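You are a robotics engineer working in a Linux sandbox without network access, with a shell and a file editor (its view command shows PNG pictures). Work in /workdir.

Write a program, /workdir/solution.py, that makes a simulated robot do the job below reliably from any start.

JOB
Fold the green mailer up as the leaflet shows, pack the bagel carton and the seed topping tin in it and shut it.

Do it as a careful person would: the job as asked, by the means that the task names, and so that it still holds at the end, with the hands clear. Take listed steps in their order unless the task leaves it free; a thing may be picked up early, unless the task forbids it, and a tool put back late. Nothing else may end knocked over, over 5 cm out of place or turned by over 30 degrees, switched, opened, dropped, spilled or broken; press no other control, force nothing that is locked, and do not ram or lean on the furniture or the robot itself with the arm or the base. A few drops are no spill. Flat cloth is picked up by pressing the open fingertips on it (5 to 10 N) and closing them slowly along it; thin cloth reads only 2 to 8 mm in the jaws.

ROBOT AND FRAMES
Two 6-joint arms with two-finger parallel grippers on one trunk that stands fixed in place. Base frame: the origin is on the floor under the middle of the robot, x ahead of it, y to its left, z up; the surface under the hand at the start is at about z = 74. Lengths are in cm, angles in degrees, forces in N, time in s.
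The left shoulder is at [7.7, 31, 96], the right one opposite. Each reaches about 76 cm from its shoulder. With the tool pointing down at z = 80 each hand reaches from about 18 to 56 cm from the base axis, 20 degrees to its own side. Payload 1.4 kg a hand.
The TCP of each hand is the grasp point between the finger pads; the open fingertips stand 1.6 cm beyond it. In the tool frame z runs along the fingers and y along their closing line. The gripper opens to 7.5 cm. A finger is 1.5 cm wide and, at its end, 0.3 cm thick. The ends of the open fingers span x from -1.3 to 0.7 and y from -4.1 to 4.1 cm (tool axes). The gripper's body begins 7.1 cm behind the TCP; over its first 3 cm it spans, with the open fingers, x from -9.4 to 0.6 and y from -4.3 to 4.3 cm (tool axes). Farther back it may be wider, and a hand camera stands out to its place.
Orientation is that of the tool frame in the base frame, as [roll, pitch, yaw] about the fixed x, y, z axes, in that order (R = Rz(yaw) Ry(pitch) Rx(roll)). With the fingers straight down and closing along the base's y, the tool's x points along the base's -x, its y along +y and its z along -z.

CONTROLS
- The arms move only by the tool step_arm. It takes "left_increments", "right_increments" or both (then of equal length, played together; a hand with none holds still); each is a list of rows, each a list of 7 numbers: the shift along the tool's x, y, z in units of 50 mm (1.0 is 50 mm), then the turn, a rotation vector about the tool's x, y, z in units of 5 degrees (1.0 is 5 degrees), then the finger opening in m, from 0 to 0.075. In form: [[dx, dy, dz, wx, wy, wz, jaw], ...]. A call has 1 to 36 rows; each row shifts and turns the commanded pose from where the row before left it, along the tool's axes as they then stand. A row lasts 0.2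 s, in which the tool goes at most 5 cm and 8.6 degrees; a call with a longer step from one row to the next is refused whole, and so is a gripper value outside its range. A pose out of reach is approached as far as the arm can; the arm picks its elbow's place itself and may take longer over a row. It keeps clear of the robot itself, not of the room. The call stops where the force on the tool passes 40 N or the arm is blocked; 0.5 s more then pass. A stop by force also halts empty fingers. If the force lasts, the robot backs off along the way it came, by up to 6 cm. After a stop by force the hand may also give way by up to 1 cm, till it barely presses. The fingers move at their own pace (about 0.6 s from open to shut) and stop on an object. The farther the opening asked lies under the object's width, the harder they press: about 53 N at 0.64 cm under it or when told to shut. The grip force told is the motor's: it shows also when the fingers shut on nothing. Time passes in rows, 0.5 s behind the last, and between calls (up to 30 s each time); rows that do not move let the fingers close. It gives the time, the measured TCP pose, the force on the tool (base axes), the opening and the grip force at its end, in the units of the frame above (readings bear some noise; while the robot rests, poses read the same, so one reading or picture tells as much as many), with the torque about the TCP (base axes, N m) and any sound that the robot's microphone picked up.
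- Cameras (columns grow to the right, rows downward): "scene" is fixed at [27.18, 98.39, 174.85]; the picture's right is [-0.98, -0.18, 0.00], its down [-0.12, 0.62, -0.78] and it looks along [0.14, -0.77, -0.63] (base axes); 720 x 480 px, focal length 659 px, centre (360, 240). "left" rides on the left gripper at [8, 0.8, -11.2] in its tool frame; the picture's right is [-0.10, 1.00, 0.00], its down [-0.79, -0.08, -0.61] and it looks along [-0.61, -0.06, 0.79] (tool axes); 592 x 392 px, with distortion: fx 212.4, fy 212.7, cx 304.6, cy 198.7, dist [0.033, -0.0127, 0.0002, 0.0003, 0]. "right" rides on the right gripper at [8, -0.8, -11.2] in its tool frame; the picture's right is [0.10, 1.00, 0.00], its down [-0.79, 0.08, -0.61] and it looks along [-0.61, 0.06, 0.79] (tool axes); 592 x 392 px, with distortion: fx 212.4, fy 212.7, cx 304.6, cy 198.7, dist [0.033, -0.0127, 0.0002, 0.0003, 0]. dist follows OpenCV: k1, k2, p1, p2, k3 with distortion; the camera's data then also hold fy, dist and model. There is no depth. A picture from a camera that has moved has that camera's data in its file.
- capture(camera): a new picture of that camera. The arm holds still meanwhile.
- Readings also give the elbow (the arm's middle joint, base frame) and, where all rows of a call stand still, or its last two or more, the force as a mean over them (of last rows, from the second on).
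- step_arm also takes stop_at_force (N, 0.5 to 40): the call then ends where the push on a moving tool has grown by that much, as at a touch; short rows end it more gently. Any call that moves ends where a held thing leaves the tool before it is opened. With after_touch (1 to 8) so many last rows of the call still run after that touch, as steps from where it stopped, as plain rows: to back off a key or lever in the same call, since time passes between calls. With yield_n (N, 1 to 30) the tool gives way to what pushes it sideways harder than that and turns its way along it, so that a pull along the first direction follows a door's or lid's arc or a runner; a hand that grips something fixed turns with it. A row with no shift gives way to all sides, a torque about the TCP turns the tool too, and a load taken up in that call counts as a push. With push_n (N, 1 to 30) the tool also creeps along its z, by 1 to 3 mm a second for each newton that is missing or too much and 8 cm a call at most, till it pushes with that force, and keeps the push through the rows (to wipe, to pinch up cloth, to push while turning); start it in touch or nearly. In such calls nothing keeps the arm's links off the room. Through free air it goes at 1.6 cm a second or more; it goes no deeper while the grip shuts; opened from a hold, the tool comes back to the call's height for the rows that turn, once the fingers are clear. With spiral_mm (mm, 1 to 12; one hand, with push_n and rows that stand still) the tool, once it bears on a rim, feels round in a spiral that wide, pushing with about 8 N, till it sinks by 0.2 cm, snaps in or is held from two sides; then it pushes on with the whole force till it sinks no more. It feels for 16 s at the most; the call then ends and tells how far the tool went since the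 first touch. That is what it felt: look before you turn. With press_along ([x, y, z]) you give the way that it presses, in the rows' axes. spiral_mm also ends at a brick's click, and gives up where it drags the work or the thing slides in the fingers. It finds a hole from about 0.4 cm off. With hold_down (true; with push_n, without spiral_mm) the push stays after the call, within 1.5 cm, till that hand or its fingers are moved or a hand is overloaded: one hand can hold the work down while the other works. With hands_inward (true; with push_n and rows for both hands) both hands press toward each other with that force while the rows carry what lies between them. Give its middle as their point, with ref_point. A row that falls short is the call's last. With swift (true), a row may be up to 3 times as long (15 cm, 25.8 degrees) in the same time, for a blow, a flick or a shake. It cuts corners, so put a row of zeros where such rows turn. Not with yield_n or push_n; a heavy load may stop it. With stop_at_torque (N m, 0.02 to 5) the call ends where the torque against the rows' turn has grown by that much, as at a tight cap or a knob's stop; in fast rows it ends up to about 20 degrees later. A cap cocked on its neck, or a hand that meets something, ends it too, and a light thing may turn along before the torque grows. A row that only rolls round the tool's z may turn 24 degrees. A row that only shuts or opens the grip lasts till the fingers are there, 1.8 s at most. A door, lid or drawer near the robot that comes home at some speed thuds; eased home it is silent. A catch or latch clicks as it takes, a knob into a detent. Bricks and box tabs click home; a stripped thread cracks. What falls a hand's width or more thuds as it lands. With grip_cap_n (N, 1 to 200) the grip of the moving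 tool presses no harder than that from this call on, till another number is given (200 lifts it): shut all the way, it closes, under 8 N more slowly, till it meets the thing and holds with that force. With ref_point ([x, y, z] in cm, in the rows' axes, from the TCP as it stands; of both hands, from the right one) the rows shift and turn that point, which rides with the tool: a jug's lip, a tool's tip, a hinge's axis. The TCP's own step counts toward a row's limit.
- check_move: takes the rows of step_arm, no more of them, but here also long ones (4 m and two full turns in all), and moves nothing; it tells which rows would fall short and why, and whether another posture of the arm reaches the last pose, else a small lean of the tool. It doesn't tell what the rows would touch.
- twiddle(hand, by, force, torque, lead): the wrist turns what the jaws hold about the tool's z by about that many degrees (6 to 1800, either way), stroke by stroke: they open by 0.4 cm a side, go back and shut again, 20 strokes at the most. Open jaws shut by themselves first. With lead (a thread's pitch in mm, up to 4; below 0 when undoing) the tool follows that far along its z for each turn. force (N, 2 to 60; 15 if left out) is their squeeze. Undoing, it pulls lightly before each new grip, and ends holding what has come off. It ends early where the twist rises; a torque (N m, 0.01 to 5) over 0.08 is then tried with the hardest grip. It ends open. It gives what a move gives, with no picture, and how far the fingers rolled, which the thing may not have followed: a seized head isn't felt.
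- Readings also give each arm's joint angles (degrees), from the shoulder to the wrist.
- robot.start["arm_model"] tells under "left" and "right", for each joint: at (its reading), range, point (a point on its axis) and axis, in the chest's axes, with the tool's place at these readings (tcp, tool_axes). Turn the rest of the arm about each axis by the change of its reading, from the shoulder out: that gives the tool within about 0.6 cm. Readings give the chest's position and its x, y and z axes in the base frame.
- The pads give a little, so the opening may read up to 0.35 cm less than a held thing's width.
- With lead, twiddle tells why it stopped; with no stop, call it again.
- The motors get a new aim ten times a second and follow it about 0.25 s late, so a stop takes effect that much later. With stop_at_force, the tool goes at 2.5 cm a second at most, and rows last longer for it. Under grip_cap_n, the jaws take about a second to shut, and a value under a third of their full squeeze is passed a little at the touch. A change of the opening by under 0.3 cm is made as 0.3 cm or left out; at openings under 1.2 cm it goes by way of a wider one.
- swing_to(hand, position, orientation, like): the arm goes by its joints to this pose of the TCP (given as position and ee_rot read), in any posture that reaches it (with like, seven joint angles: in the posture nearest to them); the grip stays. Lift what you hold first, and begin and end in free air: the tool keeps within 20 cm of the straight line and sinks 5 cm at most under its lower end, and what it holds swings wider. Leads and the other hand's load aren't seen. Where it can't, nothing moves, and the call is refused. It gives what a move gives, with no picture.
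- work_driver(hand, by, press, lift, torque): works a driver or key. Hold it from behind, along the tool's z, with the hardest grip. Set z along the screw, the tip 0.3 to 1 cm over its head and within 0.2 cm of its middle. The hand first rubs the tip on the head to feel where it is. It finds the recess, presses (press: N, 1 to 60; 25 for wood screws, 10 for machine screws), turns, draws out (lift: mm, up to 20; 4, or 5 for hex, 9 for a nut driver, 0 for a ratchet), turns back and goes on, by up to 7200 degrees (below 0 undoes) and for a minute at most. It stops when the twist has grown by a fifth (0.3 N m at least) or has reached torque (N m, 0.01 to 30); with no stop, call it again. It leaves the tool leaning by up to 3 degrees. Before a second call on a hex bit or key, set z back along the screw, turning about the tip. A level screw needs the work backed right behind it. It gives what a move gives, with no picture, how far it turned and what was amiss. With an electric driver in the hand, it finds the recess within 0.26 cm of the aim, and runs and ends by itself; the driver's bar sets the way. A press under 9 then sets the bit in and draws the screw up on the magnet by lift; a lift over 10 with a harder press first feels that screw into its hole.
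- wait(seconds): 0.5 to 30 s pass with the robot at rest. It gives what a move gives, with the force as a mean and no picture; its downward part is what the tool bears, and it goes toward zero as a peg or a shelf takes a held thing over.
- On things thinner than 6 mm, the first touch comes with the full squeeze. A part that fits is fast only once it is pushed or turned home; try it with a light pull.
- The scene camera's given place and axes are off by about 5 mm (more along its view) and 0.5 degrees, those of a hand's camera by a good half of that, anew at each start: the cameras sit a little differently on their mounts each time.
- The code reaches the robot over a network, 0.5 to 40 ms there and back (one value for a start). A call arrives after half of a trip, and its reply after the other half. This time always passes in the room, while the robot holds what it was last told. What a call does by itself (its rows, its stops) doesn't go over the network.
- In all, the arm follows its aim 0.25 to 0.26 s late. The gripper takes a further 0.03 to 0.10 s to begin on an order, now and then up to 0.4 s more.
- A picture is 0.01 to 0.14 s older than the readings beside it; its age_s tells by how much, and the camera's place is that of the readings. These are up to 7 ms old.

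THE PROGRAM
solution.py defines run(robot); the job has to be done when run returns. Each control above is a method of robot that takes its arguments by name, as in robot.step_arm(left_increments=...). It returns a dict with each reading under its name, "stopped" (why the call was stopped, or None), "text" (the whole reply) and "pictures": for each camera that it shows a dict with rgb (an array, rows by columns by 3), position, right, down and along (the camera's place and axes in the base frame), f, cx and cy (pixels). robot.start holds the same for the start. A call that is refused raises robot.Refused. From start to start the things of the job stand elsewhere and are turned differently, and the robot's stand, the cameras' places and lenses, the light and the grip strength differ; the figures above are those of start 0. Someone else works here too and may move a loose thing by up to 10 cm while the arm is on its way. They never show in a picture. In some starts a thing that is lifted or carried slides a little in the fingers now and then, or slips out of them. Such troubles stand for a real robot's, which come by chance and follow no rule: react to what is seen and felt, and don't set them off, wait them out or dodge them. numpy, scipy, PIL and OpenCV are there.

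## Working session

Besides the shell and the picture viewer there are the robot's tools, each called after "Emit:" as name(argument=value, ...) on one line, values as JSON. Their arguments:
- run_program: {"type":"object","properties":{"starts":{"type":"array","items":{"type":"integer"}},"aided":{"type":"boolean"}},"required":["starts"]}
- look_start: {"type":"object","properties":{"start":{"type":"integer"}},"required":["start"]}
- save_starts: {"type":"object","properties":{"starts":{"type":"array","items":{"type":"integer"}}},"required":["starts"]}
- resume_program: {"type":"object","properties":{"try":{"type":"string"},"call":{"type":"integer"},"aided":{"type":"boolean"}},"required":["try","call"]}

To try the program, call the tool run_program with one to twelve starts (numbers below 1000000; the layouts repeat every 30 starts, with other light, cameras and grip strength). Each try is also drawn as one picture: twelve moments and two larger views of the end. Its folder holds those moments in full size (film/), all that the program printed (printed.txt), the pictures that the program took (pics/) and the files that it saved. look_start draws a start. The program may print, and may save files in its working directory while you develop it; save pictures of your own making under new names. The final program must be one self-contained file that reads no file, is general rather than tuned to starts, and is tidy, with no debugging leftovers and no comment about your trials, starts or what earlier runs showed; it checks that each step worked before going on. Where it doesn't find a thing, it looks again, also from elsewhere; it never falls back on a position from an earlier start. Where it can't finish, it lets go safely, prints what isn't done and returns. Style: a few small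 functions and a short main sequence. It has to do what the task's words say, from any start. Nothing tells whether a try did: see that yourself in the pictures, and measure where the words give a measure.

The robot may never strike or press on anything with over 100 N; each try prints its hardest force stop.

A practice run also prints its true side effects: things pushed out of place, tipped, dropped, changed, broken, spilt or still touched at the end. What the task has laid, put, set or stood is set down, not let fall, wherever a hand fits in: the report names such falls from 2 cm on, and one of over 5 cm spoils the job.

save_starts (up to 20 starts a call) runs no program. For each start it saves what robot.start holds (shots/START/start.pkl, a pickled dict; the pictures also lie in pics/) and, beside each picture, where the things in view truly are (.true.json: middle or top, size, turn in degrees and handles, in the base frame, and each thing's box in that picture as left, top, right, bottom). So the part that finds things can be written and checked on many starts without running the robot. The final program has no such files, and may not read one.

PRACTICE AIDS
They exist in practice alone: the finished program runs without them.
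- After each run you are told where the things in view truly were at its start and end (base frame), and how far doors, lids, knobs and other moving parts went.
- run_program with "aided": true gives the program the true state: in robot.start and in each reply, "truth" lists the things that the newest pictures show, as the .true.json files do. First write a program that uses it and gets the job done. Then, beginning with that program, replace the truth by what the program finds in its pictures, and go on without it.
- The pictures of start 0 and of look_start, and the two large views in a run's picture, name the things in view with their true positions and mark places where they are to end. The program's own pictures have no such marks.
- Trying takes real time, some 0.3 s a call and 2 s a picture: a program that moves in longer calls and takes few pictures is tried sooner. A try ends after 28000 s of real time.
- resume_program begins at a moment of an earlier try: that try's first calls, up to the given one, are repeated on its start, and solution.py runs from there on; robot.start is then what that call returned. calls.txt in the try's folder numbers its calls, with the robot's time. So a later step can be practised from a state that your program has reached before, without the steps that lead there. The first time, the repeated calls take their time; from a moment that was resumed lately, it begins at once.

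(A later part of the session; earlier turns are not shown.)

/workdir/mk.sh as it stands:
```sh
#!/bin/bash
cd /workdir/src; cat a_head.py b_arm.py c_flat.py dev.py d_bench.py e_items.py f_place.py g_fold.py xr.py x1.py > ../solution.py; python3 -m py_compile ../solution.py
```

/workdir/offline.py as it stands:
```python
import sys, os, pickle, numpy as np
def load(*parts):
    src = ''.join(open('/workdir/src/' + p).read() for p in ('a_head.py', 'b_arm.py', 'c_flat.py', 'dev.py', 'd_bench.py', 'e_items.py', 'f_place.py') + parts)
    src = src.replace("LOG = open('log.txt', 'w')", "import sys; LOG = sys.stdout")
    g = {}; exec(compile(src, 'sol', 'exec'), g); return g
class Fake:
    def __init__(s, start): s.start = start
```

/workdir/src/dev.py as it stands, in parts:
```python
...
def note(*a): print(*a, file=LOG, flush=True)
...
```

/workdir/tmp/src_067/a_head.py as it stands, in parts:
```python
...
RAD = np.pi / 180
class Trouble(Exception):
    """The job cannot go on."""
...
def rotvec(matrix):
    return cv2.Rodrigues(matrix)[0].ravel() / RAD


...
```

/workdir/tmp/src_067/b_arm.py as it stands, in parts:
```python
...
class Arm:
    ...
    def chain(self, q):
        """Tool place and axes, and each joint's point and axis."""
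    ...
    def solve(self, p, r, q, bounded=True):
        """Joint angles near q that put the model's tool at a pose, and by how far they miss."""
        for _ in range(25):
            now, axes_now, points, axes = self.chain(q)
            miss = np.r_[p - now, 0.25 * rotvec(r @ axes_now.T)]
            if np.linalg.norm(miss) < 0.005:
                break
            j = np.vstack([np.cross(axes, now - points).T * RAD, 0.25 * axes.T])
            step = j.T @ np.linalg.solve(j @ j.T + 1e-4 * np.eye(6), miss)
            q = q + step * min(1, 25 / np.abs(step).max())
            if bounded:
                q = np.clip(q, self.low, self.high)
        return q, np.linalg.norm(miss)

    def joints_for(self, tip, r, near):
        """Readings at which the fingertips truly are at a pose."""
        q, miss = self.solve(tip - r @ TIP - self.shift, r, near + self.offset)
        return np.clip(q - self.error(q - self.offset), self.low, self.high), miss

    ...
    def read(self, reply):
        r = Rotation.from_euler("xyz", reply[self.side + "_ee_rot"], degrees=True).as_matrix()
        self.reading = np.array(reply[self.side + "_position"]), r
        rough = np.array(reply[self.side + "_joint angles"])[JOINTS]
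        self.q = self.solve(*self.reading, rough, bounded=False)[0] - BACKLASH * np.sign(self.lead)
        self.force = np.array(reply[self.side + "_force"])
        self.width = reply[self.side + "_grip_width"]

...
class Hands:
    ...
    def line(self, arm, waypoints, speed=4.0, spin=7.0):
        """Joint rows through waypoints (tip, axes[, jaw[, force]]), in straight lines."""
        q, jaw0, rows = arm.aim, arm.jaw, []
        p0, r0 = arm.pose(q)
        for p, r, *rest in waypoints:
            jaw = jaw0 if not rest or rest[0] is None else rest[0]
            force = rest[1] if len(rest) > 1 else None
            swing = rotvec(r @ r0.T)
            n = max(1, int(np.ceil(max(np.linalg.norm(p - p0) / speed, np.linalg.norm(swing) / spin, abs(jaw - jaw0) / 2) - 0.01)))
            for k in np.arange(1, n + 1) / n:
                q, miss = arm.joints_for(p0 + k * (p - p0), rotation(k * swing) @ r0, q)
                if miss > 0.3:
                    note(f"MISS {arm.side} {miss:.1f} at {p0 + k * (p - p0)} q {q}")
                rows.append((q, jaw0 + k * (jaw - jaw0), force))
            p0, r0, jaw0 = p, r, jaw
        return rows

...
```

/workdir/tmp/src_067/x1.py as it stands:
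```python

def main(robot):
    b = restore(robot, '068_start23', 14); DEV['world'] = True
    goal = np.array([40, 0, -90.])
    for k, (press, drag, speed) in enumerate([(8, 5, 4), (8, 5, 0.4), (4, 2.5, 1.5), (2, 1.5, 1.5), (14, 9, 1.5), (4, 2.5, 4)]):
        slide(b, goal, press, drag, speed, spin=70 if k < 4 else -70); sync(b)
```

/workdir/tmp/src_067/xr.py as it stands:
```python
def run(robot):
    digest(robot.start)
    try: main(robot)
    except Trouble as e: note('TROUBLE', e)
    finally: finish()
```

```bash
cd /workdir && cat src/e_items.py src/f_place.py
```

```text
# ---------------------------------------------------------------- the carton and the tin

class Item:
    """A thing to pack: its size, the hand that fetches it, and its (x, y, yaw) as last seen."""

    def __init__(self, name, size, side):
        self.name, self.size, self.side, self.pose = name, size, side, None
        self.round, self.hold = size[0] == size[1], 0.4 * size[2]
        if self.round:
            self.corners = np.array([[*polar(2.35, angle), size[2]] for angle in range(0, 360, 20)])
        else:
            self.corners = np.array([[i, j, k] for i in (-0.5, 0.5) for j in (-0.5, 0.5) for k in (0, 1)]) * size
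        self.radius = size[0] / 2 if self.round else np.hypot(*size[:2]) / 2

    def coloured(self, view):
        """The pixels of the tin's red label, or of the yellow carton."""
        r, g, b = np.moveaxis(view.rgb / (view.rgb.sum(-1, keepdims=True) + 30), -1, 0)
        mask = r - 2 * g + b > 0.12 if self.round else (g - b > 0.075) & (r > g) & (2 * g - r - b > 0.02)
        return cv2.morphologyEx(np.uint8(mask), cv2.MORPH_CLOSE, np.ones((3, 3)))

    def cover(self, view, vote, pose, floor):
        """The sum of a vote within the item's silhouette, and the silhouette's area."""
        origin, axes = place_of(pose)
        hull = cv2.convexHull(np.float32(view.project(origin + floor * Z + self.corners @ axes.T).clip(-50, 800)))[:, 0]
        low = np.floor(hull.min(0)).astype(int).clip(0)
        patch = vote[low[1]:int(hull[:, 1].max()) + 2, low[0]:int(hull[:, 0].max()) + 2]
        if not patch.size:
            return 0, 1
        mask = cv2.fillConvexPoly(np.zeros(np.multiply(patch.shape, 4), np.uint8), np.int32((hull - low) * 4 + 2), 1)
        return (patch * cv2.resize(np.float32(mask), patch.shape[::-1], interpolation=cv2.INTER_AREA)).sum(), cv2.contourArea(hull) + 1

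    def find(self, view, floor=0.0):
        """The item's pose in a view: its silhouette fitted to each patch of its colour.  None if none fits."""
        coloured, best = self.coloured(view), (0.45, None)
        plan = view.plan(coloured, floor + self.corners[:, 2].mean(), 0.5)
        _, _, stats, middles = cv2.connectedComponentsWithStats(plan)
        for outline in cv2.findContours(coloured, cv2.RETR_EXTERNAL, cv2.CHAIN_APPROX_SIMPLE)[0]:
            cv2.drawContours(coloured, [outline], 0, 1, -1)
        vote = np.where(coloured, 1.0, -1.0 * (view.rgb.max(-1) > 70))
        for area, (x, y) in zip(stats[1:, 4] / 4 / self.size[0] / self.size[1], CORNER + middles[1:] / 2):
            if 0.25 < area < 2.8 and 12 < x < 80 and abs(y) < 68:
                def score(pose):
                    return self.cover(view, vote, pose, floor)[0]
                pose = max((np.array([x, y, yaw]) for yaw in range(0, 180, 15)), key=score)
                for step in np.repeat([1, 0.5, 0.25, 0.12, 0.06], 3):
                    pose = max([pose, *(pose + step * np.vstack([np.diag([1, 1, 10]), -np.diag([1, 1, 10])]))], key=score)
                inside, size = self.cover(view, vote, pose, floor)
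                if inside / size > best[0]:
                    best = inside / size, pose
        return best[1]

    def grasp(self, arm, pose, leans=(12, 20, 5, 28, 36, 44)):
        """Fingertip place and tool axes that take the item across its width, and their lean; None if out of reach."""
        tip = np.array([*pose[:2], TABLE + self.hold])
        inward = np.arctan2(*(arm.points[0] - tip)[1::-1]) / RAD
        yaws = [inward] if self.round else sorted((pose[2], pose[2] + 180), key=lambda yaw: abs(wrap(yaw - inward - 35 * arm.sign)))
        for lean in leans:
            for yaw in yaws:
                r = turn(Z, yaw) @ turn(Y, lean) @ frame(-Z, X)
                if all(arm.reaches(tip + up * Z, r) for up in (0, 8)):
                    return tip, r, lean


def search(bench, item):
    """Finds the item with the scene camera, or else with its hand's camera from several places."""
    hands, arm = bench.hands, getattr(bench.hands, item.side)
    item.pose = item.find(bench.eyes.take("scene"))
    for i in until(lambda: item.pose is not None, 4, f"the {item.name} is not to be seen"):
        tip = np.array([(42, 36, 52, 34)[i], -arm.sign * (38, 24, 26, 52)[i], TABLE + 22])
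        hands.play({arm: hands.swing(arm, tip, reach_out(arm, tip), 7.5)})
        item.pose = item.find(bench.eyes.take(arm.side))
    compare_item(item)  # dev


def pick(bench, item):
    """Takes hold of the item where the hand's camera shows it; gives the fingers' lean."""
    hands, arm = bench.hands, getattr(bench.hands, item.side)
    for _ in range(8):
        before, grasp = item.pose, item.grasp(arm, item.pose)
        if grasp is None:
            raise Trouble(f"the {item.name} is out of reach")
        hands.play({arm: hands.swing(arm, grasp[0] + 7 * Z, grasp[1], 7.5)}, grip_cap_n=200)
        item.pose = item.find(bench.eyes.take(arm.side))
        compare_item(item)  # dev
        if item.pose is None:
            stand_back(hands, arm)
            search(bench, item)
        elif np.linalg.norm((item.pose - before)[:2]) < 2 and item.grasp(arm, item.pose, grasp[2:]):
            tip, r, lean = item.grasp(arm, item.pose, grasp[2:])
            hands.go(arm, (tip + 3 * Z, r), (tip + 2.5 * Z, r), (tip, r), speed=2)
            hands.settle(arm)
            if abs(hands.grip(arm, 0, 10) - item.size[1]) < 0.5:
                return lean
            hands.grip(arm, 7.5)
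            bench.rise(arm, 7)
    raise Trouble(f"the {item.name} could not be gripped")


def park(bench, item, room):
    """Moves the item, just off the table, to the nearest place with room round it."""
    hands, arm = bench.hands, getattr(bench.hands, item.side)
    lean = pick(bench, item)
    places = np.argwhere(room.T > item.radius + 4) + CORNER
    for x, y in sorted(places, key=lambda place: np.linalg.norm(place - item.pose[:2]))[::3]:
        grasp = item.grasp(arm, (x, y, 0), [lean])
        if grasp:
            (start, r0), (tip, r, _) = arm.pose(), grasp
            hands.go(arm, (start + 1.2 * Z, r0), (tip + 1.2 * Z, r), (tip + 0.1 * Z, r), speed=1.5)
            item.pose = np.array([x, y, 0])
            break
    hands.grip(arm, 7.5)
    bench.rise(arm, 8)


def pack(bench, item, floor):
    """Sets the item down in the tray, with the hand tipped forward to keep the wrist off the lid."""
    hands, arm = bench.hands, getattr(bench.hands, item.side)
    v, w = 0.6, floor + item.hold + 0.3
    style = dict(lean=pick(bench, item), roll=90, fold=(np.array([0, v, w]), turn(X, 9)))
    tip, r = arm.pose()
    hands.go(arm, (tip + 2 * Z, r), (tip + 8 * Z, r), speed=2)
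    hands.play({arm: hands.swing(arm, *bench.way(arm, (24, -2, 11), **style)[:2])})
    bench.go(arm, (10, -1, 10.5), (0, 0, 10), (0, v, 8.5), speed=2.5, **style)
    hands.settle(arm)
    bench.go(arm, (0, v, w + 1), (0, v, w), speed=1.2, **style)
    jaw = item.size[1] + 0.8
    hands.grip(arm, jaw)
    bench.go(arm, (0, v, w + 2), (0, v, 7), jaw=jaw, speed=2, **style)
    note('in tray', item.find(bench.eyes.take(arm.side), floor))  # dev
    bench.go(arm, (0, -1, 10.5), (26, -3, 13), jaw=jaw, speed=2, **style)

# ---------------------------------------------------------------- bringing the blank before the robot

def hub_of(state):
    """The middle of the smallest circle round the flat blank."""
    origin, axes = place_of(state)
    return origin + axes @ (4.8 * Y)


def reach_out(arm, tip):
    """Tool axes for a fingertip place, leaning out as far as the reach calls for."""
    return arm.facing(tip, np.clip(2.3 * (np.linalg.norm((tip - arm.points[0])[:2]) - 42), 8, 48))


def stand_back(hands, *arms):
    """Takes the hands to the sides, out of the scene camera's way."""
    tips = {arm: np.array([24, -arm.sign * 46, TABLE + 18]) for arm in arms}
    hands.play({arm: hands.swing(arm, tip, arm.facing(tip, 10)) for arm, tip in tips.items()})


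def survey(bench, views):
    """Looks at the flat blank in several postures, which tells the errors of the arms and cameras."""
    hands, middle = bench.hands, np.clip(place_of(bench.state)[0], [37, -7, 0], [44, 7, 99])
    for dx, dy, up, pitch, roll in [(-8, 22, 14, 25, 0), (4, 24, 10, 10, 60), (0, 16, 12, 35, -50), (-10, 16, 8, 15, 10)]:
        tips = {arm: middle + [dx, -arm.sign * dy, up] for arm in hands.arms}
        hands.play({arm: hands.swing(arm, tip, arm.facing(tip, pitch, roll * arm.sign), 0) for arm, tip in tips.items()})
        views = views + [bench.eyes.take(arm.side) for arm in hands.arms]
    bench.state = bench.eyes.calibrate(views, bench.state)
    compare(bench)  # dev


def working_state(view, state):
    """Where the blank is to lie: square before the robot, as far out as the green print on the leaflet allows."""
    green, shape = np.uint8(view.plan(view.vote, 0, 1.0) > 0.5), Shape(state)
    green[cv2.dilate(shape.draw(shape.points[:, :2] - CORNER, green.shape), np.ones((7, 7))) > 0] = 0
    x, y = (np.argwhere(cv2.erode(green, np.ones((2, 2))).T) + CORNER).T
    leaflet = x[(x > 58) & (np.abs(y) < 18)].min(initial=80) - 2.5
    return flat(np.interp(leaflet, [64.3, 70, 78, 80], [35, 40.7, 41, 43]), 0, -90)


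def room_for_items(state, goal):
    """A plan of how far each place is from the blank's way to its goal and from the work at its sides."""
    taken = np.zeros((160, 160), np.uint8)
    for k in np.linspace(0, 1, 6):
        shape = Shape(state)
        taken |= shape.draw((shape.points + k * (hub_of(goal) - hub_of(state)))[:, :2] - CORNER, taken.shape)
    x, y = np.meshgrid(*np.arange(160) + CORNER[:, None])
    taken |= (np.hypot(x - hub_of(goal)[0] + 1, y) < 26) | ((np.abs(x - goal[0]) < 6) & (np.abs(y) < 28))
    room = cv2.distanceTransform(1 - taken, cv2.DIST_L2, 5)
    return room, room * (np.abs(x - goal[0] - 3) < 7) * (np.abs(y) < 45)


def slide(bench, shift, spin):
    """Presses a fingertip of each hand on the flat blank, and shifts and turns it about its hub."""
    hands, state, ways = bench.hands, bench.state, {}
    press = 11 if abs(spin) > 20 or np.linalg.norm(shift) > 5 else 6
    for arm in hands.arms:
        tips = np.array([hub_of(state) + k * shift + turn(Z, state[2] + k * spin) @ (-2.8 * Y) + CARD * Z
                         + turn(Z, (k - 0.5) * spin) @ (-arm.sign * 11.5 * Y) for k in np.linspace(0, 1, 7)])
        pulls = np.vstack([0 * Z, unit(np.diff(tips, axis=0)) / 2])
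        ways[arm] = [(tip, reach_out(arm, tip), 0, press * (pull - Z)) for tip, pull in zip(tips, pulls)]
    hands.play({arm: hands.swing(arm, way[0][0] + 5 * Z, way[0][1], 0) for arm, way in ways.items()})
    hands.play({arm: hands.line(arm, [(way[0][0] + Z, way[0][1]), way[0][:2], way[0], *way], 1.2) for arm, way in ways.items()})
    for arm in hands.arms:
        tip, r = arm.pose()
        ways[arm] = [(tip, r, 0, -press * Z), (tip + 0.5 * Z, r), (tip + 6 * Z, r), (tip + 12 * Z, r, 7)]
    hands.play({arm: hands.line(arm, way) for arm, way in ways.items()})


def find_blank(bench):
    """Finds the flat blank wherever it lies, in the scene camera and the hands' cameras together."""
    views = [bench.eyes.take(name) for name in ("scene", "left", "right")]
    guess = spot(views, flat(45, 0, 0), range(-180, 180, 4))
    bench.state = fit(views, guess, np.r_[2, 2, 5, np.full(len(guess) - 3, 1e-3)], [view.play for view in views], (2.5, 1.5, 0.8, 0.4))[0]
    compare(bench)  # dev


def bring(bench, goal):
    """Slides the blank to its goal.  It lags the fingers by a third, and is turned a little nearer to the robot."""
    def misses():
        spin = wrap(goal[2] - bench.state[2])
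        return hub_of(goal) - hub_of(bench.state) - 2 * X * (abs(spin) > 25), spin
    for _ in until(lambda: np.all(np.abs(np.r_[misses()]) < [1, 1.5, 1, 3]), 16, "the blank does not slide"):
        shift, spin = misses()
        far = np.linalg.norm(shift)
        slide(bench, unit(shift) * min(1.4 * far, 13), np.clip(1.5 * spin, -75, 75) * (far < 7))
        find_blank(bench)


def lay_out(bench, items):
    """Finds everything, clears the items out of the way and lays the blank square before the robot."""
    hands = bench.hands
    stand_back(hands, *hands.arms)
    scene = bench.eyes.take("scene")
    bench.state = spot([scene], flat(45, 0, 0), range(-180, 180, 4))
    survey(bench, [scene])
    goal = working_state(scene, bench.state)
    note('goal', goal[:3])  # dev
    room, parking = room_for_items(bench.state, goal)
    stand_back(hands, *hands.arms)
    for item in items:
        search(bench, item)
        if sample(room, item.pose[None, :2] - CORNER)[0] < item.radius + 1.5:
            park(bench, item, parking)
    find_blank(bench)
    bring(bench, goal)
    stand_back(hands, *hands.arms)
    survey(bench, [bench.eyes.take("scene")])
```

```bash
cd /workdir && cat src/g_fold.py src/xr.py src/x1.py
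```

```text
# ---------------------------------------------------------------- ears, front wall and back wall

class Flap:
    """A panel that lies flat: a point on its crease, the way it points (X or -Y) and its length."""

    def __init__(self, u, v, out, length, **style):
        self.crease, self.out, self.length = np.array([u, v, 0.0]), out, length
        self.style = dict(dict(finger=-1) if out[0] else dict(finger=1, roll=90), **style)

    def at(self, angle, beyond=0, up=0, push=0, down=0, lift=0, **style):
        """A point by the panel's free edge when it stands at an angle, with forces along it, down and across it."""
        ray, onward = (self.out * np.cos(a * RAD) + Z * np.sin(a * RAD) for a in (angle, angle + 90))
        return (*(self.crease + (self.length + beyond) * ray + up * Z), dict(force=lift * onward - push * ray - down * Z, **style))


def peel(bench, arm, flap):
    """Lifts a flat ear by friction on its edge, far enough for it to stay ajar."""
    at = flap.at
    bench.go(arm, at(0, 1.2, 3, lean=10), at(0, 1.0, 1), at(0, 0.9, 0.4), at(0, 0.8), at(0, 0.7, down=2), at(0, 0.3, push=1, down=2),
             at(0, push=2, down=2), at(0, push=4, down=2), at(0, push=4, down=1), jaw=7, **flap.style)
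    bench.go(arm, at(2, push=4, lean=10), at(7, push=4), at(15, push=4, lean=6), at(25, push=4, lean=0), at(35, push=3, lean=-5),
             at(42, push=3, lean=-8), at(42, 1.0), at(30, 2.0, lean=5), jaw=7, **flap.style)


def fold_over(bench, arm, flap):
    """Gets under an ear that is ajar and presses it right over, so that it springs back to upright."""
    at = flap.at
    bench.go(arm, at(15, 2, lean=32), at(0, 1.3, 1), at(0, 0.8, 0.4), at(0, 0.2, 0.4), at(1, -0.2, 0.4), at(8, -0.6, 0.2), at(20, -1.0),
             *[at(angle, -1.4) for angle in range(35, 156, 20)], at(165, -1.4, 0.2), at(171, -1.4, 0.2), at(171, -1.4, 0.1), **flap.style)
    bench.go(arm, at(150, -1.4, lean=32), at(120, -1.2), at(90, -0.8), at(70, 0), at(70, 3), **flap.style)


def stand_back_ear(bench, arm, other):
    """Creases an ear of the back wall, so that it stands up as a handle."""
    name, ear = arm.side + " back ear", Flap(EAR, 8.7, X, 4.95, pitch=10)

    def look():
        bench.go(arm, (16, 10, 7), lean=10, pitch=10, jaw=7)
        bench.look(arm, at=[name])
    bench.go(other, (5, 2, 9), lean=30, roll=90, jaw=7)
    bench.press(other, 5, 2, 18, lean=30, roll=90)
    look()
    for _ in until(lambda: bench.angle(name) > 75, 8, f"the {name} does not stand"):
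        if bench.angle(name) < 8:
            peel(bench, arm, ear)
        else:
            fold_over(bench, arm, ear)
            bench.expect({name: 88})
            bench.rise(arm, 2)
        look()
    bench.aside(arm, 2)
    bench.aside(other, 8)


def loosen_front_wall(bench):
    """Holds the front wall down and lifts the rest by the standing back ear, which leaves the wall ajar."""
    left, right = bench.hands.arms
    bench.press(left, 5, -8.6, 16, jaw=3, lean=20, roll=90)
    grasp = EAR, 8.2, 2.2
    bench.go(right, (EAR, 8, 9), grasp, pitch=8, jaw=4.5)
    bench.hands.grip(right, 0, 12)
    lifts = [(*grasp, dict(fold=raised(FRONT, -a), pitch=8 - a / 2, force=f * Z))
             for a, f in ((5, 1), (15, 2), (35, 2), (62, 2), (62, 2), (28, 0), (15, 0), (4, 0), (0, 0))]
    bench.go(right, *lifts[:6])
    bench.go(left, (5, -8.6, 0.5), (5, -10, 2), (5, -13, 6), jaw=3, lean=20, roll=90)
    bench.go(right, *lifts[6:])
    bench.hands.grip(right, 4)
    bench.aside(right, 6)
    bench.aside(left, 3)


def crease_front_wall(bench, dwell):
    """Pushes the front wall, which is ajar, up and right over, so that it springs back to upright."""
    left, right = bench.hands.arms
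    front = Flap(3.5, FRONT, -Y, 6.05, lean=8, pitch=27)
    at = front.at
    bench.go(left, (2, 6.4, 10), lean=30, roll=90, jaw=7)
    bench.press(left, 2, 6.4, 22, lean=30, roll=90)
    if bench.angle("front") < 60:
        start = [at(30, 3, pitch=27), at(15, 1.5), at(6, 0.4), at(18, 0, -1.3),
                 *[at(angle, 0, -1.3, lift=lift, push=0.5) for angle, lift in ((25, 1), (35, 2), (45, 3), (60, 3), (75, 3))]]
    else:
        start = [at(55, 4, pitch=27), at(50, -0.5)]
    bench.go(right, (14, -10, 9, dict(pitch=10)), *start, *[at(angle, -1.2, lift=3, lean=angle / 9) for angle in (90, 110, 130, 150)],
             at(163, -1.2, 0.2), at(170, -1.2, 0.2), *[at(172, -1.2, 0.1)] * dwell, **front.style)
    bench.go(right, at(150, -1.2, lean=17), at(120, -1.2), at(90, -0.8), at(70, 0), at(70, 3), **front.style)
    bench.aside(right, 2)
    bench.aside(left, 9)


def stand_front_wall(bench):
    for i in until(lambda: bench.angle("front") > 80, 6, "the front wall does not stand"):
        if bench.angle("front") < 17:
            loosen_front_wall(bench)
            bench.expect({"front": 25})
        else:
            crease_front_wall(bench, 3 * i)
            bench.expect({"front": 86})
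        bench.look(*bench.hands.arms, at=["front"])


def fold_front_ear(bench, arm, other):
    """Sweeps an ear of the standing front wall round and pinches it flat against the wall, which the other hand holds."""
    def at(angle, radius=3.3, w=2.8, **style):
        u, v = polar(radius, angle)
        return EAR + u, FRONT + v, w, style
    name, hold, style = arm.side + " front ear", (5, FRONT - 0.4, 3.8), dict(lean=35, pitch=-5, roll=90, jaw=7, finger=-1)
    for _ in until(lambda: bench.angle(name) > 72, 3, f"the {name} does not stay in"):
        bench.go(other, (*hold[:2], 10), hold, (*hold, dict(jaw=0)), hold, hold, (*hold, dict(force=-6 * Z)), (*hold, dict(force=-12 * Z)),
                 lean=30, pitch=6, roll=90, jaw=4)
        bench.look(arm)
        bench.go(arm, at(-75, 4, 9, jaw=0), at(-75, 4), at(-60), at(-40), at(-20, jaw=2), at(0, jaw=4), at(20, jaw=7),
                 *[at(angle) for angle in range(40, 141, 20)], **style)
        bench.go(arm, at(150, jaw=5), at(160, jaw=3), at(170, jaw=1.5), at(174, jaw=0.8), at(174), at(174), **style)
        bench.go(arm, at(160, jaw=3), at(130, jaw=6), at(90), at(60), at(60, w=9), **style)
        bench.let_go(other)
        bench.aside(other, 6)
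        bench.aside(arm, 2)
        bench.expect({name: 90})
        bench.look(arm, other, at=[name, "front"])


def raise_back_wall(bench):
    """Turns the back wall up by its ears: halfway with the right hand, the rest with the left, which keeps hold."""
    def at(angle, along, out, pitch, down=0):
        return EAR, BACK + along, CARD / 2 + out, dict(fold=raised(BACK, angle), pitch=pitch, force=-down * Z)
    hands = bench.hands
    left, right = hands.arms
    bench.go(right, (EAR + 2, 7, 11, dict(pitch=6)), at(0, 3, 8, 5), at(0, 3, 2.8, 5), jaw=4)
    hands.grip(right, 0)
    bench.go(right, *[at(angle, 3, 2.8, 5, 2) for angle in (8, 20, 32, 43, 43)])
    bench.go(left, (EAR + 2, 4, 12, dict(pitch=6)), at(42, 7.3, 7.8, -38), at(42, 3.3, 2.8, -38), jaw=4)
    hands.grip(left, 0)
    bench.let_go(right)
    bench.go(right, (EAR, 2, 9), (18, -3, 12, dict(pitch=30, lean=15, roll=50, jaw=7)), pitch=45, jaw=4)
    bench.go(left, *[at(angle, 3.3, 2.8, -38, 4) for angle in (55, 68, 80, 89, 89)])
    bench.expect({"back": 88})
    bench.look(right, at=["back", "lid"])


# ---------------------------------------------------------------- side walls

def roll_side(bench, arm, other, hold, pitch):
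    """Raises a side wall and rolls its inner half over the ears.  The other hand pinches the mailer at hold."""
    side = Flap(SIDE, 0, X, 12.9, lean=45, pitch=25, finger=1)
    at = side.at

    def tip_up(degrees):
        bench.go(other, hold, hold, pitch=pitch, fold=(SIDE * X, turn(Y, degrees)), force=-4 * Z * (degrees == 0))

    def over(angle, lean, jaw=7.4):
        u, w = polar(4.6, angle)
        return 8.85 + u, 0, 6.6 + w, dict(lean=lean, pitch=36, jaw=jaw, force=np.array([-w, 0, u]) / 2)
    bench.go(arm, at(0, 3, 6), at(0, 2.5, 1), **side.style)
    tip_up(7)
    bench.go(arm, at(0, 1, 0.7), at(0, -0.6, 0.7), at(6, -0.5, 0.3), **side.style)
    tip_up(0)
    bench.go(arm, *[at(angle, -0.4, -1.3 * np.cos(angle * RAD), lift=1) for angle in (20, 32, 45)],
             at(58, -1.3, lift=1, pitch=32, lean=38), at(72, -1.5, lift=1, lean=30, jaw=3), at(86, -1.7, lift=1, lean=24, jaw=7.4),
             at(98, -1.7, lift=1, lean=20), speed=1.5, **side.style)
    bench.go(arm, over(120, 18), over(140, 14), over(160, 10), over(180, 8), over(200, 8, 7), over(222, 5, 5), over(242, 2, 3.4),
             over(255, 0, 2.4), over(266, 0, 1.6), speed=0.9, **side.style)
    bench.hands.grip(arm, 0)
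    bench.go(arm, (EAR, 0, 2.4), (EAR, 0, 2.4), pitch=36)
    bench.expect({f"{arm.side} {name}": 90 for name in ("outer", "top", "inner")})


def leave_side(bench, arm, v=0):
    bench.let_go(arm, 2.6)
    bench.go(arm, (EAR, min(v, 0) - 1.5, 5 + v), (EAR, -3, 9), jaw=2.6, pitch=36)


def lock_side(bench, arm):
    """Strokes the inner half of the rolled wall down until its tabs are in their slots, and presses them home."""
    hands = bench.hands
    hands.heard = ""
    for i in until(lambda: hands.heard.count("click") >= 2, 6, f"the {arm.side} wall's tabs have not clicked"):
        if i:
            bench.aside(arm, 1)
            bench.look(arm)
            bench.go(arm, (EAR, -3, 9), (EAR, -2, 5), jaw=3, pitch=24)
        hands.grip(arm, 2)
        bench.go(arm, (EAR, -1.5, 3.6), jaw=2, pitch=24)
        hands.grip(arm, 0, 7)
        bench.go(arm, *[(EAR, -1.5, w, dict(force=-f * Z)) for w, f in ((3.6, 8), (3.5, 14), (3.1, 17), (2.6, 18), (2.1, 18), (1.6, 18), (1.4, 18))], pitch=24)
        leave_side(bench, arm)
        bench.go(arm, (8.8, -1, 9), (8.8, -1, 7.3), *[(8.8, -1, 6.6, dict(force=-f * Z)) for f in (5, 12, 20, 20, 0)], (8.8, -1, 9), pitch=15, roll=90)
    bench.aside(arm, 1)


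def right_side(bench):
    left, right = bench.hands.arms
    roll_side(bench, right, left, (EAR, 2.9, 3.5), 51)
    lock_side(bench, right)
    bench.look(right)


def left_side(bench):
    left, right = bench.hands.arms
    bench.go(right, (EAR, -3, 9), (EAR, -2, 5), (EAR, 0, 2.6), jaw=3, pitch=36)
    bench.hands.grip(right, 0)
    bench.let_go(left, 3)
    bench.go(left, (EAR, 0, 7), (EAR + 1, -2, 10), pitch=51, jaw=3)
    bench.aside(left, 1)
    bench.look(left)
    roll_side(bench, left, right, (EAR, 0, 2.6), 36)
    leave_side(bench, right)
    bench.aside(right, 1)
    lock_side(bench, left)
    bench.look(left, right, at=["lid"])


# ---------------------------------------------------------------- the lid

BESIDE = dict(lean=60, pitch=0, roll=90)


def crease_wing(bench, arm):
    """Sweeps a wing of the standing lid round and pinches it flat against the lid."""
    def at(angle, radius=3.8, **style):
        u, v = polar(radius, angle)
        return WING + u, BACK - v, 13, style
    style = dict(BESIDE, jaw=7, finger=1)
    bench.go(arm, (18, 0, 16, dict(jaw=2)), (18, BACK + 2.5, 14), at(-35, 4.5), at(-15), at(0, jaw=4), at(20, jaw=7), speed=2.5, **style)
    bench.go(arm, *[at(angle) for angle in range(40, 141, 20)], at(150, jaw=5), at(160, jaw=3), at(170, jaw=1.5), at(174, jaw=1.2),
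             speed=1, **style)
    bench.hands.grip(arm, 0)


def fold_wings(bench):
    """Each hand holds the lid while the other creases the wing on its side."""
    hands, names = bench.hands, ["left wing", "right wing"]
    left, right = hands.arms
    bench.go(left, (18, 0, 16), (18, BACK, 15), (10, BACK + 0.2, 14), (5, BACK + 0.2, 13), jaw=5, **BESIDE)
    hands.grip(left, 0)
    bench.look(right)
    crease_wing(bench, right)
    hands.grip(left, 4)
    bench.go(left, (10, BACK, 14), (18, BACK, 15), jaw=4, **BESIDE)
    bench.expect({"right wing": 170})
    bench.look(left)
    crease_wing(bench, left)
    for arm in (right, left):
        hands.grip(arm, 2.5)
        bench.go(arm, (4.6, BACK - 1.5, 13, dict(jaw=5)), (6, BACK - 2.5, 13, dict(jaw=7.4)), (9, BACK - 2.5, 13), (14, BACK - 2.5, 14), speed=1.5, **BESIDE)
        bench.aside(arm, 1)
    bench.expect(dict.fromkeys(names, 100))
    bench.look(left, right, at=names)


def on_lid(lid, tuck, along, out=0.0, u=2, **style):
    """A point on the tuck flap, or before its crease on the lid, with the creases at these angles."""
    w, v = np.sum([polar(LID + min(along, 0), lid), polar(max(along, 0), lid + tuck), polar(out, lid + tuck - 90)], 0)
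    return u, BACK - v, CARD / 2 + WALL + w, style


def crease_tuck(bench, arm):
    """Pinches the tuck flap and turns it forward, bending the lid back to give the wrist room."""
    def at(lid, tuck, along=3.8):
        return on_lid(lid, tuck, along, over=max(lid + tuck, 3))
    style = dict(lean=25, roll=90)
    bench.go(arm, (16, 0, 24), (4, BACK - 0.5, 25), at(0, 0), over=10, jaw=4, speed=3, **style)
    bench.hands.grip(arm, 0)
    bench.go(arm, at(-10, 25), at(-25, 55), at(-42, 85), *[at(-58, 113)] * 6, at(-40, 85), at(-24, 62), speed=1.5, **style)
    bench.hands.grip(arm, 3)
    bench.go(arm, at(-24, 62, 8), jaw=3, **style)


def tuck_in(bench, arm):
    """Straddles the corner of lid and tuck flap, leads the flap into the tray and presses the lid down."""
    def at(lid, tuck, over, push):
        w, v = np.add(polar(push, lid + tuck + 90), polar(np.clip(lid / 20, 0, 2.5), lid + 90))
        return on_lid(lid, tuck, 3.9, 0.15, over=over, force=np.array([0, -v, w]))
    style = dict(lean=12, roll=90, jaw=4.4, finger=1)
    bench.go(arm, on_lid(-22, 60, 7, 2, over=25), on_lid(-22, 60, 4.5, 1.5), at(-18, 62, 22, 0), at(-8, 70, 20, 1), at(0, 82, 18, 2), at(8, 95, 16, 3),
             at(18, 106, 18, 4), at(30, 112, 22, 4.5), at(42, 114, 28, 4.5), at(52, 114, 34, 4.5), at(59, 114, 36, 4.5), at(66, 112, 32, 4.5),
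             at(72, 108, 26, 4), speed=0.7, **style)
    style.update(finger=-1, jaw=7.4, over=5)
    bench.go(arm, *[on_lid(lid, 0, -3, 0.15, force=-2 * Z) for lid in (72, 72, 72, 77, 83, 90)], on_lid(90, 0, -3, force=-6 * Z), speed=1, **style)
    bench.go(arm, on_lid(90, 0, -3, 1), on_lid(90, 0, -3, 8), speed=1, **style)


def shut_lid(bench):
    left, right = bench.hands.arms
    bench.go(left, (16, -3, 11), (8.75, -0.5, 9), (8.75, -0.5, 7.2), *[(8.75, -0.5, 6.7, dict(force=-f * Z)) for f in (4, 10, 18, 18)], lean=38, pitch=8)
    bench.look(right)
    crease_tuck(bench, right)
    bench.expect({"lid": -22, "tuck": 55})
    bench.look(right, at=["lid", "tuck"])
    tuck_in(bench, right)
    bench.go(left, (8.75, -0.5, 6.8), (11, -1, 10), lean=38, pitch=8)
    bench.aside(left, 1)
    bench.aside(right, 1)
    bench.expect({"lid": 90, "tuck": 90})
    bench.look(left, right, at=["lid", "tuck"])

def stages(b, items):
    L, R = b.hands.arms
    def first(): lay_out(b, items); DEV['world'] = False; b.aside(L, 1); b.aside(R, 1)
    def packing(i):
        for a in (L, R): b.go(a, (26, -4, 13), lean=15, roll=90, jaw=7)
        pack(b, items[i], CARD + 2.2 * i); b.look(L, R)
    return dict(lay=first, lbe=lambda: stand_back_ear(b, L, R), rbe=lambda: stand_back_ear(b, R, L), front=lambda: stand_front_wall(b),
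                rfe=lambda: fold_front_ear(b, R, L), lfe=lambda: fold_front_ear(b, L, R), back=lambda: raise_back_wall(b),
                right=lambda: right_side(b), left=lambda: left_side(b), carton=lambda: packing(0), tin=lambda: packing(1),
                wings=lambda: fold_wings(b), shut=lambda: shut_lid(b))
def run(robot):
    DEV['items'] = items = [Item("bagel carton", (11.8, 5.6, 2.2), "left"), Item("seed topping tin", (5.4, 5.4, 1.7), "right")]
    digest(robot.start)
    try:
        if FROM: b = restore(robot, *FROM[:2])
        else: hands = Hands(robot); b = DEV['bench'] = Bench(hands, Eyes(hands)); DEV['world'] = True
        todo = stages(b, items); names = list(todo)
        if 'custom' in globals(): return custom(b, items)
        for name in names[names.index(FROM[2]) if FROM else 0:names.index(UNTIL) + 1]:
            snapshot(); note('STAGE', name, DEV['n'])
            slow(b, name in SLOW)
            todo[name]()
        note('STAGE end', DEV['n'])
    except Trouble as e: note('TROUBLE', e)
    finally: finish()
FROM, UNTIL, SLOW = None, 'shut', ()
```

```bash
cd /workdir && cat dry.py && cat last.sh && ls runs | tail -3 && ls runs/$(ls runs | tail -1)
```

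```text
from offline import *
ZC=np.load('/workdir/tmp/coll.npy')
def spheres(a,q):
    p,r,P,A=a.chain(q); r=r*[1,a.sign,1]; z=ZC; T=z[12:].reshape(-1,4)
    d=P[3]-P[2]; n=np.cross(d/np.linalg.norm(d),A[3])
    c=[P[2]+d*k+n*(z[4]+z[5]*k) for k in (0.3,0.5,0.65,0.8,0.9)]+[P[3],(P[3]+P[4])/2,P[4],P[4]+A[4]*z[7]]
    return np.vstack([c,p+T[:,:3]@r.T]),np.r_[[z[0]]*5,z[1],z[2],z[3],z[6],T[:,3]]
NAMES=['fore']*5+['j4','j45','j5','j5b']+['fing']*2+['body']*4+['mot']*2+['cam']*2+['body']*4
def guard(L,ql,R,qr):
    (a,ra),(b,rb)=spheres(L,ql),spheres(R,qr)
    d=np.linalg.norm(a[:,None]-b,axis=-1)-ra[:,None]-rb; i,j=np.unravel_index(d.argmin(),d.shape)
    return d.min(),NAMES[i]+'/'+NAMES[j]
from scipy.spatial import cKDTree
import functools
def hexa(A,B,n=(9,3,8)):
    A,B=np.array(A,float),np.array(B,float); o=[]
    for t in np.linspace(0,1,n[2]):
        Q=A+(B-A)*t
        for a in np.linspace(0,1,n[0]):
            for c in np.linspace(0,1,n[1]): o.append((Q[0]*(1-a)+Q[1]*a)*(1-c)+(Q[3]*(1-a)+Q[2]*a)*c)
    return np.array(o)
def rect(x0,x1,y0,y1,z): return [[x0,y0,z],[x1,y0,z],[x1,y1,z],[x0,y1,z]]
@functools.lru_cache(None)
def cloud(j):
    o=[]
    for s in (-1,1):
        B=rect(-9.4,0.6,s*j/2,s*(j/2+2.2),-5)
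        o+=[hexa(rect(-.8,.7,s*j/2,s*(j/2+.3),1.6),B),hexa(B,rect(-9.4,0.6,s*j/2,s*(j/2+2.2),-6.8),(9,3,3))]
    o+=[hexa(rect(-9.4,.6,-4.5,4.5,-7),rect(-9.4,.6,-4.5,4.5,-8.6),(9,8,2)),hexa(rect(7,10.5,-2,2,-9.5),rect(7,10.5,-2,2,-13.5),(4,4,4))]
    o+=[np.array([[-4.4+3*np.cos(t),3*np.sin(t),z] for t in np.arange(0,6.28,.4) for z in np.arange(-9,-19,-1.2)]+[[x,0,-12.3] for x in range(-1,8)])]
    return np.vstack(o)
def hand(a,q,j):
    p,r=a.pose(q); return p+(cloud(round(float(j),1))-[0.1,0,1.6])@r.T
def touch(L,ql,jl,R,qr,jr):
    a,b=hand(L,ql,jl),hand(R,qr,jr); d=cKDTree(a).query(b)[0].min()
    for pts,(c,r) in ((a,spheres(R,qr)),(b,spheres(L,ql))):
        d=min(d,(np.linalg.norm(pts[:,None]-c[:9],axis=-1)-np.minimum(r[:9],4.6)).min())
    return d
def clearance(L,ql,R,qr): return guard(L,ql,R,qr)
BODY=np.array([[x,y,z] for x in (-9.4,-4.4,.6) for y in (-4.3,4.3) for z in (-7.1,-10)]+[[10,y,z] for y in (-2,2) for z in (-9.5,-13)]+[[-4.4+3.5*np.cos(t),3.5*np.sin(t),z] for t in np.arange(6) for z in (-13,-17,-21)])
LIDT=cKDTree([[u,5.66,w] for u in np.arange(-13.6,13.7,.4) for w in np.arange(6.5,23.2,.4) if abs(u)<7.9 or 8<w<16])
def make(pose=(38,0,-90),start=1):
    g=load('g_fold.py','xr.py'); H=g['Hands']
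    class Dry(H):
        log=[]; quiet=False
        def grip(s,a,jaw,cap=200): a.jaw=a.width=jaw; s.heard+='click'; return 0.25
        def settle(s,*a,**k): pass
        def play(s,plans,**o):
            n=max(map(len,plans.values())); best=(99,''); phys=99; wr=99; lid=99; low=99; lim=99; trunk=99
            for i in range(n):
                for a,rows in plans.items():
                    a.aim,a.jaw,f=rows[min(i,len(rows)-1)]; a.q=a.aim.copy(); a.width=a.jaw
                    a.cmd=a.q+(0 if f is None else np.asarray(f)@a.jacobian(a.q,a.pose()[0])[:3]/g['RAD']/100/g['STIFFNESS'])
                    p,r=a.pose(); pts=hand(a,a.q,a.jaw); low=min(low,pts[(pts-p)@r[:,2]<-4][:,2].min()-74)
                    l=g['local'](pts); l=l[(abs(l[:,0])<14)&(l[:,2]>6.8)&(l[:,2]<23.2)]
                    if len(l): lid=min(lid,5.5-l[:,1].max())
                    c,rr=spheres(a,a.q); wr=min(wr,(LIDT.query(g['local'](c[5:9]))[0]-np.minimum(rr[5:9],4.6)).min())
                    for q in (a.q,a.cmd): c,rr=spheres(a,q); trunk=min(trunk,(c[5:,0]-rr[5:]).min()-9,(152-q[2])/2)
                    lim=min(lim,np.minimum(a.cmd-a.low,a.high-a.cmd).min())
                phys=min(phys,touch(s.left,s.left.q,s.left.jaw,s.right,s.right.q,s.right.jaw))
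                best=min(best,clearance(s.left,s.left.q,s.right,s.right.q),*[clearance(s.left,x,s.right,y) for x in (s.left.q,s.left.cmd) for y in (s.right.q,s.right.cmd)])
            s.log.append((best[0],phys,low,lim,trunk,lid,wr))
            if not s.quiet:
                print('%2d rows'%n,' '.join(a.side[0].upper()+g['fmt'](g['local'](a.pose()[0]))+g['fmt'](a.q,0) for a in plans),'| guard %.1f %s phys %.1f low %.1f lim %.0f trunk %.0f lid %.1f wr %.1f'%(*best,phys,low,lim,trunk,lid,wr))
    h=Dry(Fake(pickle.load(open(f'/workdir/shots/{start}/start.pkl','rb'))))
    for a in h.arms: a.cmd=a.q.copy()
    b=g['DEV']['bench']=g['Bench'](h,None); b.state=g['flat'](*pose)
    def look(s,*arms,at=()):
        for k in at:
            if 'back ear' in k and s.angle(k)<10: s.state[g['SLOT'][k]]+=5
    g['Bench'].look=look
    return g,h,b
if __name__=='__main__':
    import sys
    show=sys.argv[1].split(',')
    for pose in sys.argv[2:] or ['39,0,-90']:
        g,h,b=make([float(x) for x in pose.split(',')]); print('POSE',pose)
        h.quiet=True
        for a in h.arms: b.go(a,(22,-5,14),lean=10,pitch=10,roll=30)
        for name,f in g['stages'](b,None).items():
            if name in ('lay','carton','tin'): continue
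            h.log.clear(); h.quiet=name not in show; f()
            print('  %-6s guard %.1f phys %.1f low %.1f lim %.0f trunk %.1f lid %.1f wr %.1f'%(name,*np.min(h.log,0)))
#!/bin/bash
ls -d /workdir/runs/* | sort | tail -${1:-1} | head -1
067_start1
068_start23
069_start23
calls.txt
dev.pkl
film
film.png
log.txt
pics
printed.txt
solution.py
```

View /workdir/start0/pics/000_scene.png

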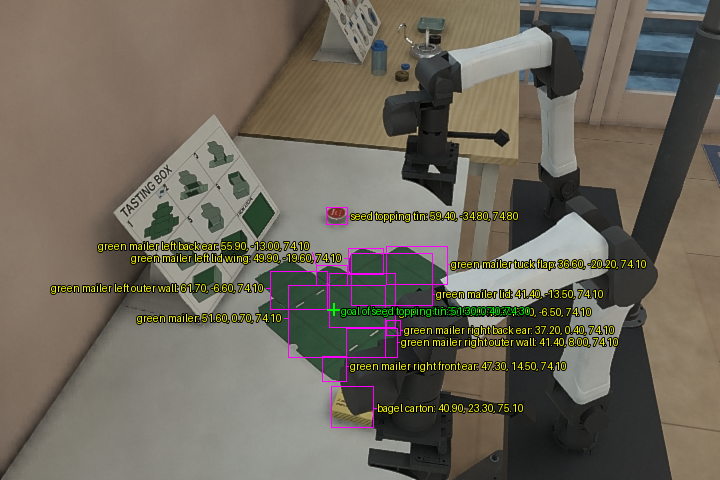

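```bash
cd /workdir && python3 - <<'E'
import re
p='src/b_arm.py'; s=open(p).read()
old=s[s.index('        for _ in range(25):\n            now, axes_now'):s.index('    def joints_for')]
new='''        best = q, np.inf
        for _ in range(25):
            now, axes_now, points, axes = self.chain(q)
            miss = np.r_[p - now, 0.25 * rotvec(r @ axes_now.T)]
            size = np.linalg.norm(miss)
            if size < best[1]:
                best = q, size
            if size < 0.005:
                break
            j = np.vstack([np.cross(axes, now - points).T * RAD, 0.25 * axes.T])
            step = j.T @ np.linalg.solve(j @ j.T + (1e-4 + 0.002 * min(size, 2)) * np.eye(6), miss)
            q = q + step * min(1, 25 / np.abs(step).max())
            if bounded:
                q = np.clip(q, self.low, self.high)
        return best

'''
s=s.replace(old,new)
s=s.replace('''                if miss > 0.3:
                    note(f"MISS {arm.side} {miss:.1f} at {p0 + k * (p - p0)} q {q}")
''','''                if miss > 0.3 and k == 1: note(f"MISS {arm.side} {miss:.1f} at {p0 + k * (p - p0)} q {q}")  # dev
                if miss > 3:
                    raise Trouble("a place is out of reach")
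''')
s=s.replace('''        if miss > 0.3:
            note(f"MISS swing {arm.side} {miss:.1f} at {tip} q {goal}")
''','''        if miss > 0.3: note(f"MISS swing {arm.side} {miss:.1f} at {tip} q {goal}")  # dev
        if miss > 3:
            raise Trouble("a place is out of reach")
''')
open(p,'w').write(s)
p='src/f_place.py'; s=open(p).read()
s=s.replace("np.interp(leaflet, [64.3, 70, 78, 80], [35, 40.7, 41, 43])","np.interp(leaflet, [64.3, 70, 78], [35, 40.7, 41])")
open(p,'w').write(s)
E
./mk.sh && python3 dry.py none 35,0,-90 38,0,-90 41,0,-90 42,1,-87 2>&1 | grep -v MISS | head -60; grep -c MISS log.txt
```

```text
POSE 35,0,-90
  lbe    guard 5.5 phys 2.5 low 3.4 lim 39 trunk 10.9 lid -12.7 wr -3.9
  rbe    guard 5.4 phys 2.5 low 3.4 lim 39 trunk 10.9 lid -12.7 wr -4.0
  front  guard 3.9 phys 1.4 low 3.9 lim 33 trunk -2.2 lid -11.2 wr -3.2
  rfe    guard 3.8 phys 1.9 low 5.7 lim 29 trunk 3.8 lid 2.5 wr 2.6
  lfe    guard 3.8 phys 1.9 low 5.7 lim 29 trunk 3.8 lid 2.5 wr 2.4
  back   guard 6.5 phys 8.9 low 2.4 lim 27 trunk 3.5 lid -12.0 wr -3.2
  right  guard -0.1 phys 1.6 low 2.2 lim 20 trunk -0.4 lid 0.9 wr 3.0
  left   guard 3.7 phys 6.4 low 2.4 lim 20 trunk -0.4 lid 0.9 wr 3.0
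  wings  guard 9.4 phys 8.0 low 9.5 lim 20 trunk 10.4 lid -7.8 wr 6.2
  shut   guard 3.8 phys 4.5 low 9.3 lim 25 trunk 4.7 lid -7.0 wr 4.5
POSE 38,0,-90
  lbe    guard 5.7 phys 2.5 low 3.4 lim 34 trunk 14.0 lid -12.7 wr -3.8
  rbe    guard 5.5 phys 2.5 low 3.4 lim 34 trunk 14.0 lid -12.7 wr -3.9
  front  guard 3.9 phys 1.5 low 3.9 lim 29 trunk 0.6 lid -11.2 wr -3.1
  rfe    guard 3.8 phys 1.9 low 5.7 lim 35 trunk 7.2 lid 2.5 wr 2.5
  lfe    guard 3.8 phys 1.9 low 5.7 lim 35 trunk 7.2 lid 2.5 wr 2.3
  back   guard 6.5 phys 9.0 low 2.4 lim 22 trunk 6.0 lid -12.0 wr -3.2
  right  guard 0.3 phys 1.8 low 2.2 lim 27 trunk 2.9 lid 0.9 wr 2.9
  left   guard 4.1 phys 6.6 low 2.4 lim 27 trunk 2.9 lid 0.9 wr 2.8
  wings  guard 9.4 phys 8.0 low 9.5 lim 20 trunk 13.6 lid -7.8 wr 6.3
  shut   guard 3.8 phys 4.5 low 9.3 lim 20 trunk 7.4 lid -7.0 wr 4.6
POSE 41,0,-90
  lbe    guard 5.7 phys 2.5 low 3.4 lim 28 trunk 17.1 lid -12.7 wr -3.7
  rbe    guard 5.6 phys 2.5 low 3.4 lim 28 trunk 17.3 lid -12.7 wr -3.8
  front  guard 3.9 phys 1.5 low 3.9 lim 22 trunk 3.3 lid -11.2 wr -3.1
  rfe    guard 3.8 phys 1.9 low 5.7 lim 43 trunk 10.8 lid 2.5 wr 2.5
  lfe    guard 3.8 phys 1.9 low 5.7 lim 43 trunk 10.9 lid 2.5 wr 2.3
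  back   guard 6.5 phys 9.0 low 2.4 lim 15 trunk 8.9 lid -12.0 wr -3.2
  right  guard 0.6 phys 2.0 low 2.2 lim 34 trunk 6.4 lid 0.9 wr 2.8
  left   guard 4.4 phys 6.8 low 2.4 lim 34 trunk 6.4 lid 0.9 wr 2.7
  wings  guard 9.4 phys 8.0 low 9.5 lim 21 trunk 17.0 lid -7.8 wr 6.3
  shut   guard 3.7 phys 4.5 low 9.3 lim 14 trunk 10.1 lid -7.0 wr 4.6
POSE 42,1,-87
  lbe    guard 5.8 phys 2.5 low 3.4 lim 28 trunk 16.9 lid -12.7 wr -3.6
  rbe    guard 5.6 phys 2.5 low 3.4 lim 22 trunk 16.9 lid -12.7 wr -3.9
  front  guard 3.9 phys 1.5 low 3.9 lim 16 trunk 4.2 lid -11.2 wr -3.1
  rfe    guard 3.8 phys 1.9 low 5.7 lim 42 trunk 12.6 lid 2.5 wr 2.5
  lfe    guard 3.8 phys 1.9 low 5.7 lim 42 trunk 10.5 lid 2.5 wr 2.3
  back   guard 6.5 phys 9.0 low 2.4 lim 1 trunk 10.2 lid -12.0 wr -3.2
  right  guard 0.7 phys 1.9 low 2.2 lim 38 trunk 8.3 lid 0.9 wr 2.7
  left   guard 4.5 phys 6.7 low 2.4 lim 33 trunk 5.8 lid 0.9 wr 2.8
  wings  guard 9.4 phys 8.0 low 9.5 lim 14 trunk 16.4 lid -7.8 wr 6.3
  shut   guard 3.7 phys 4.5 low 9.3 lim 7 trunk 11.0 lid -7.0 wr 4.6grep: log.txt: No such file or directory
```

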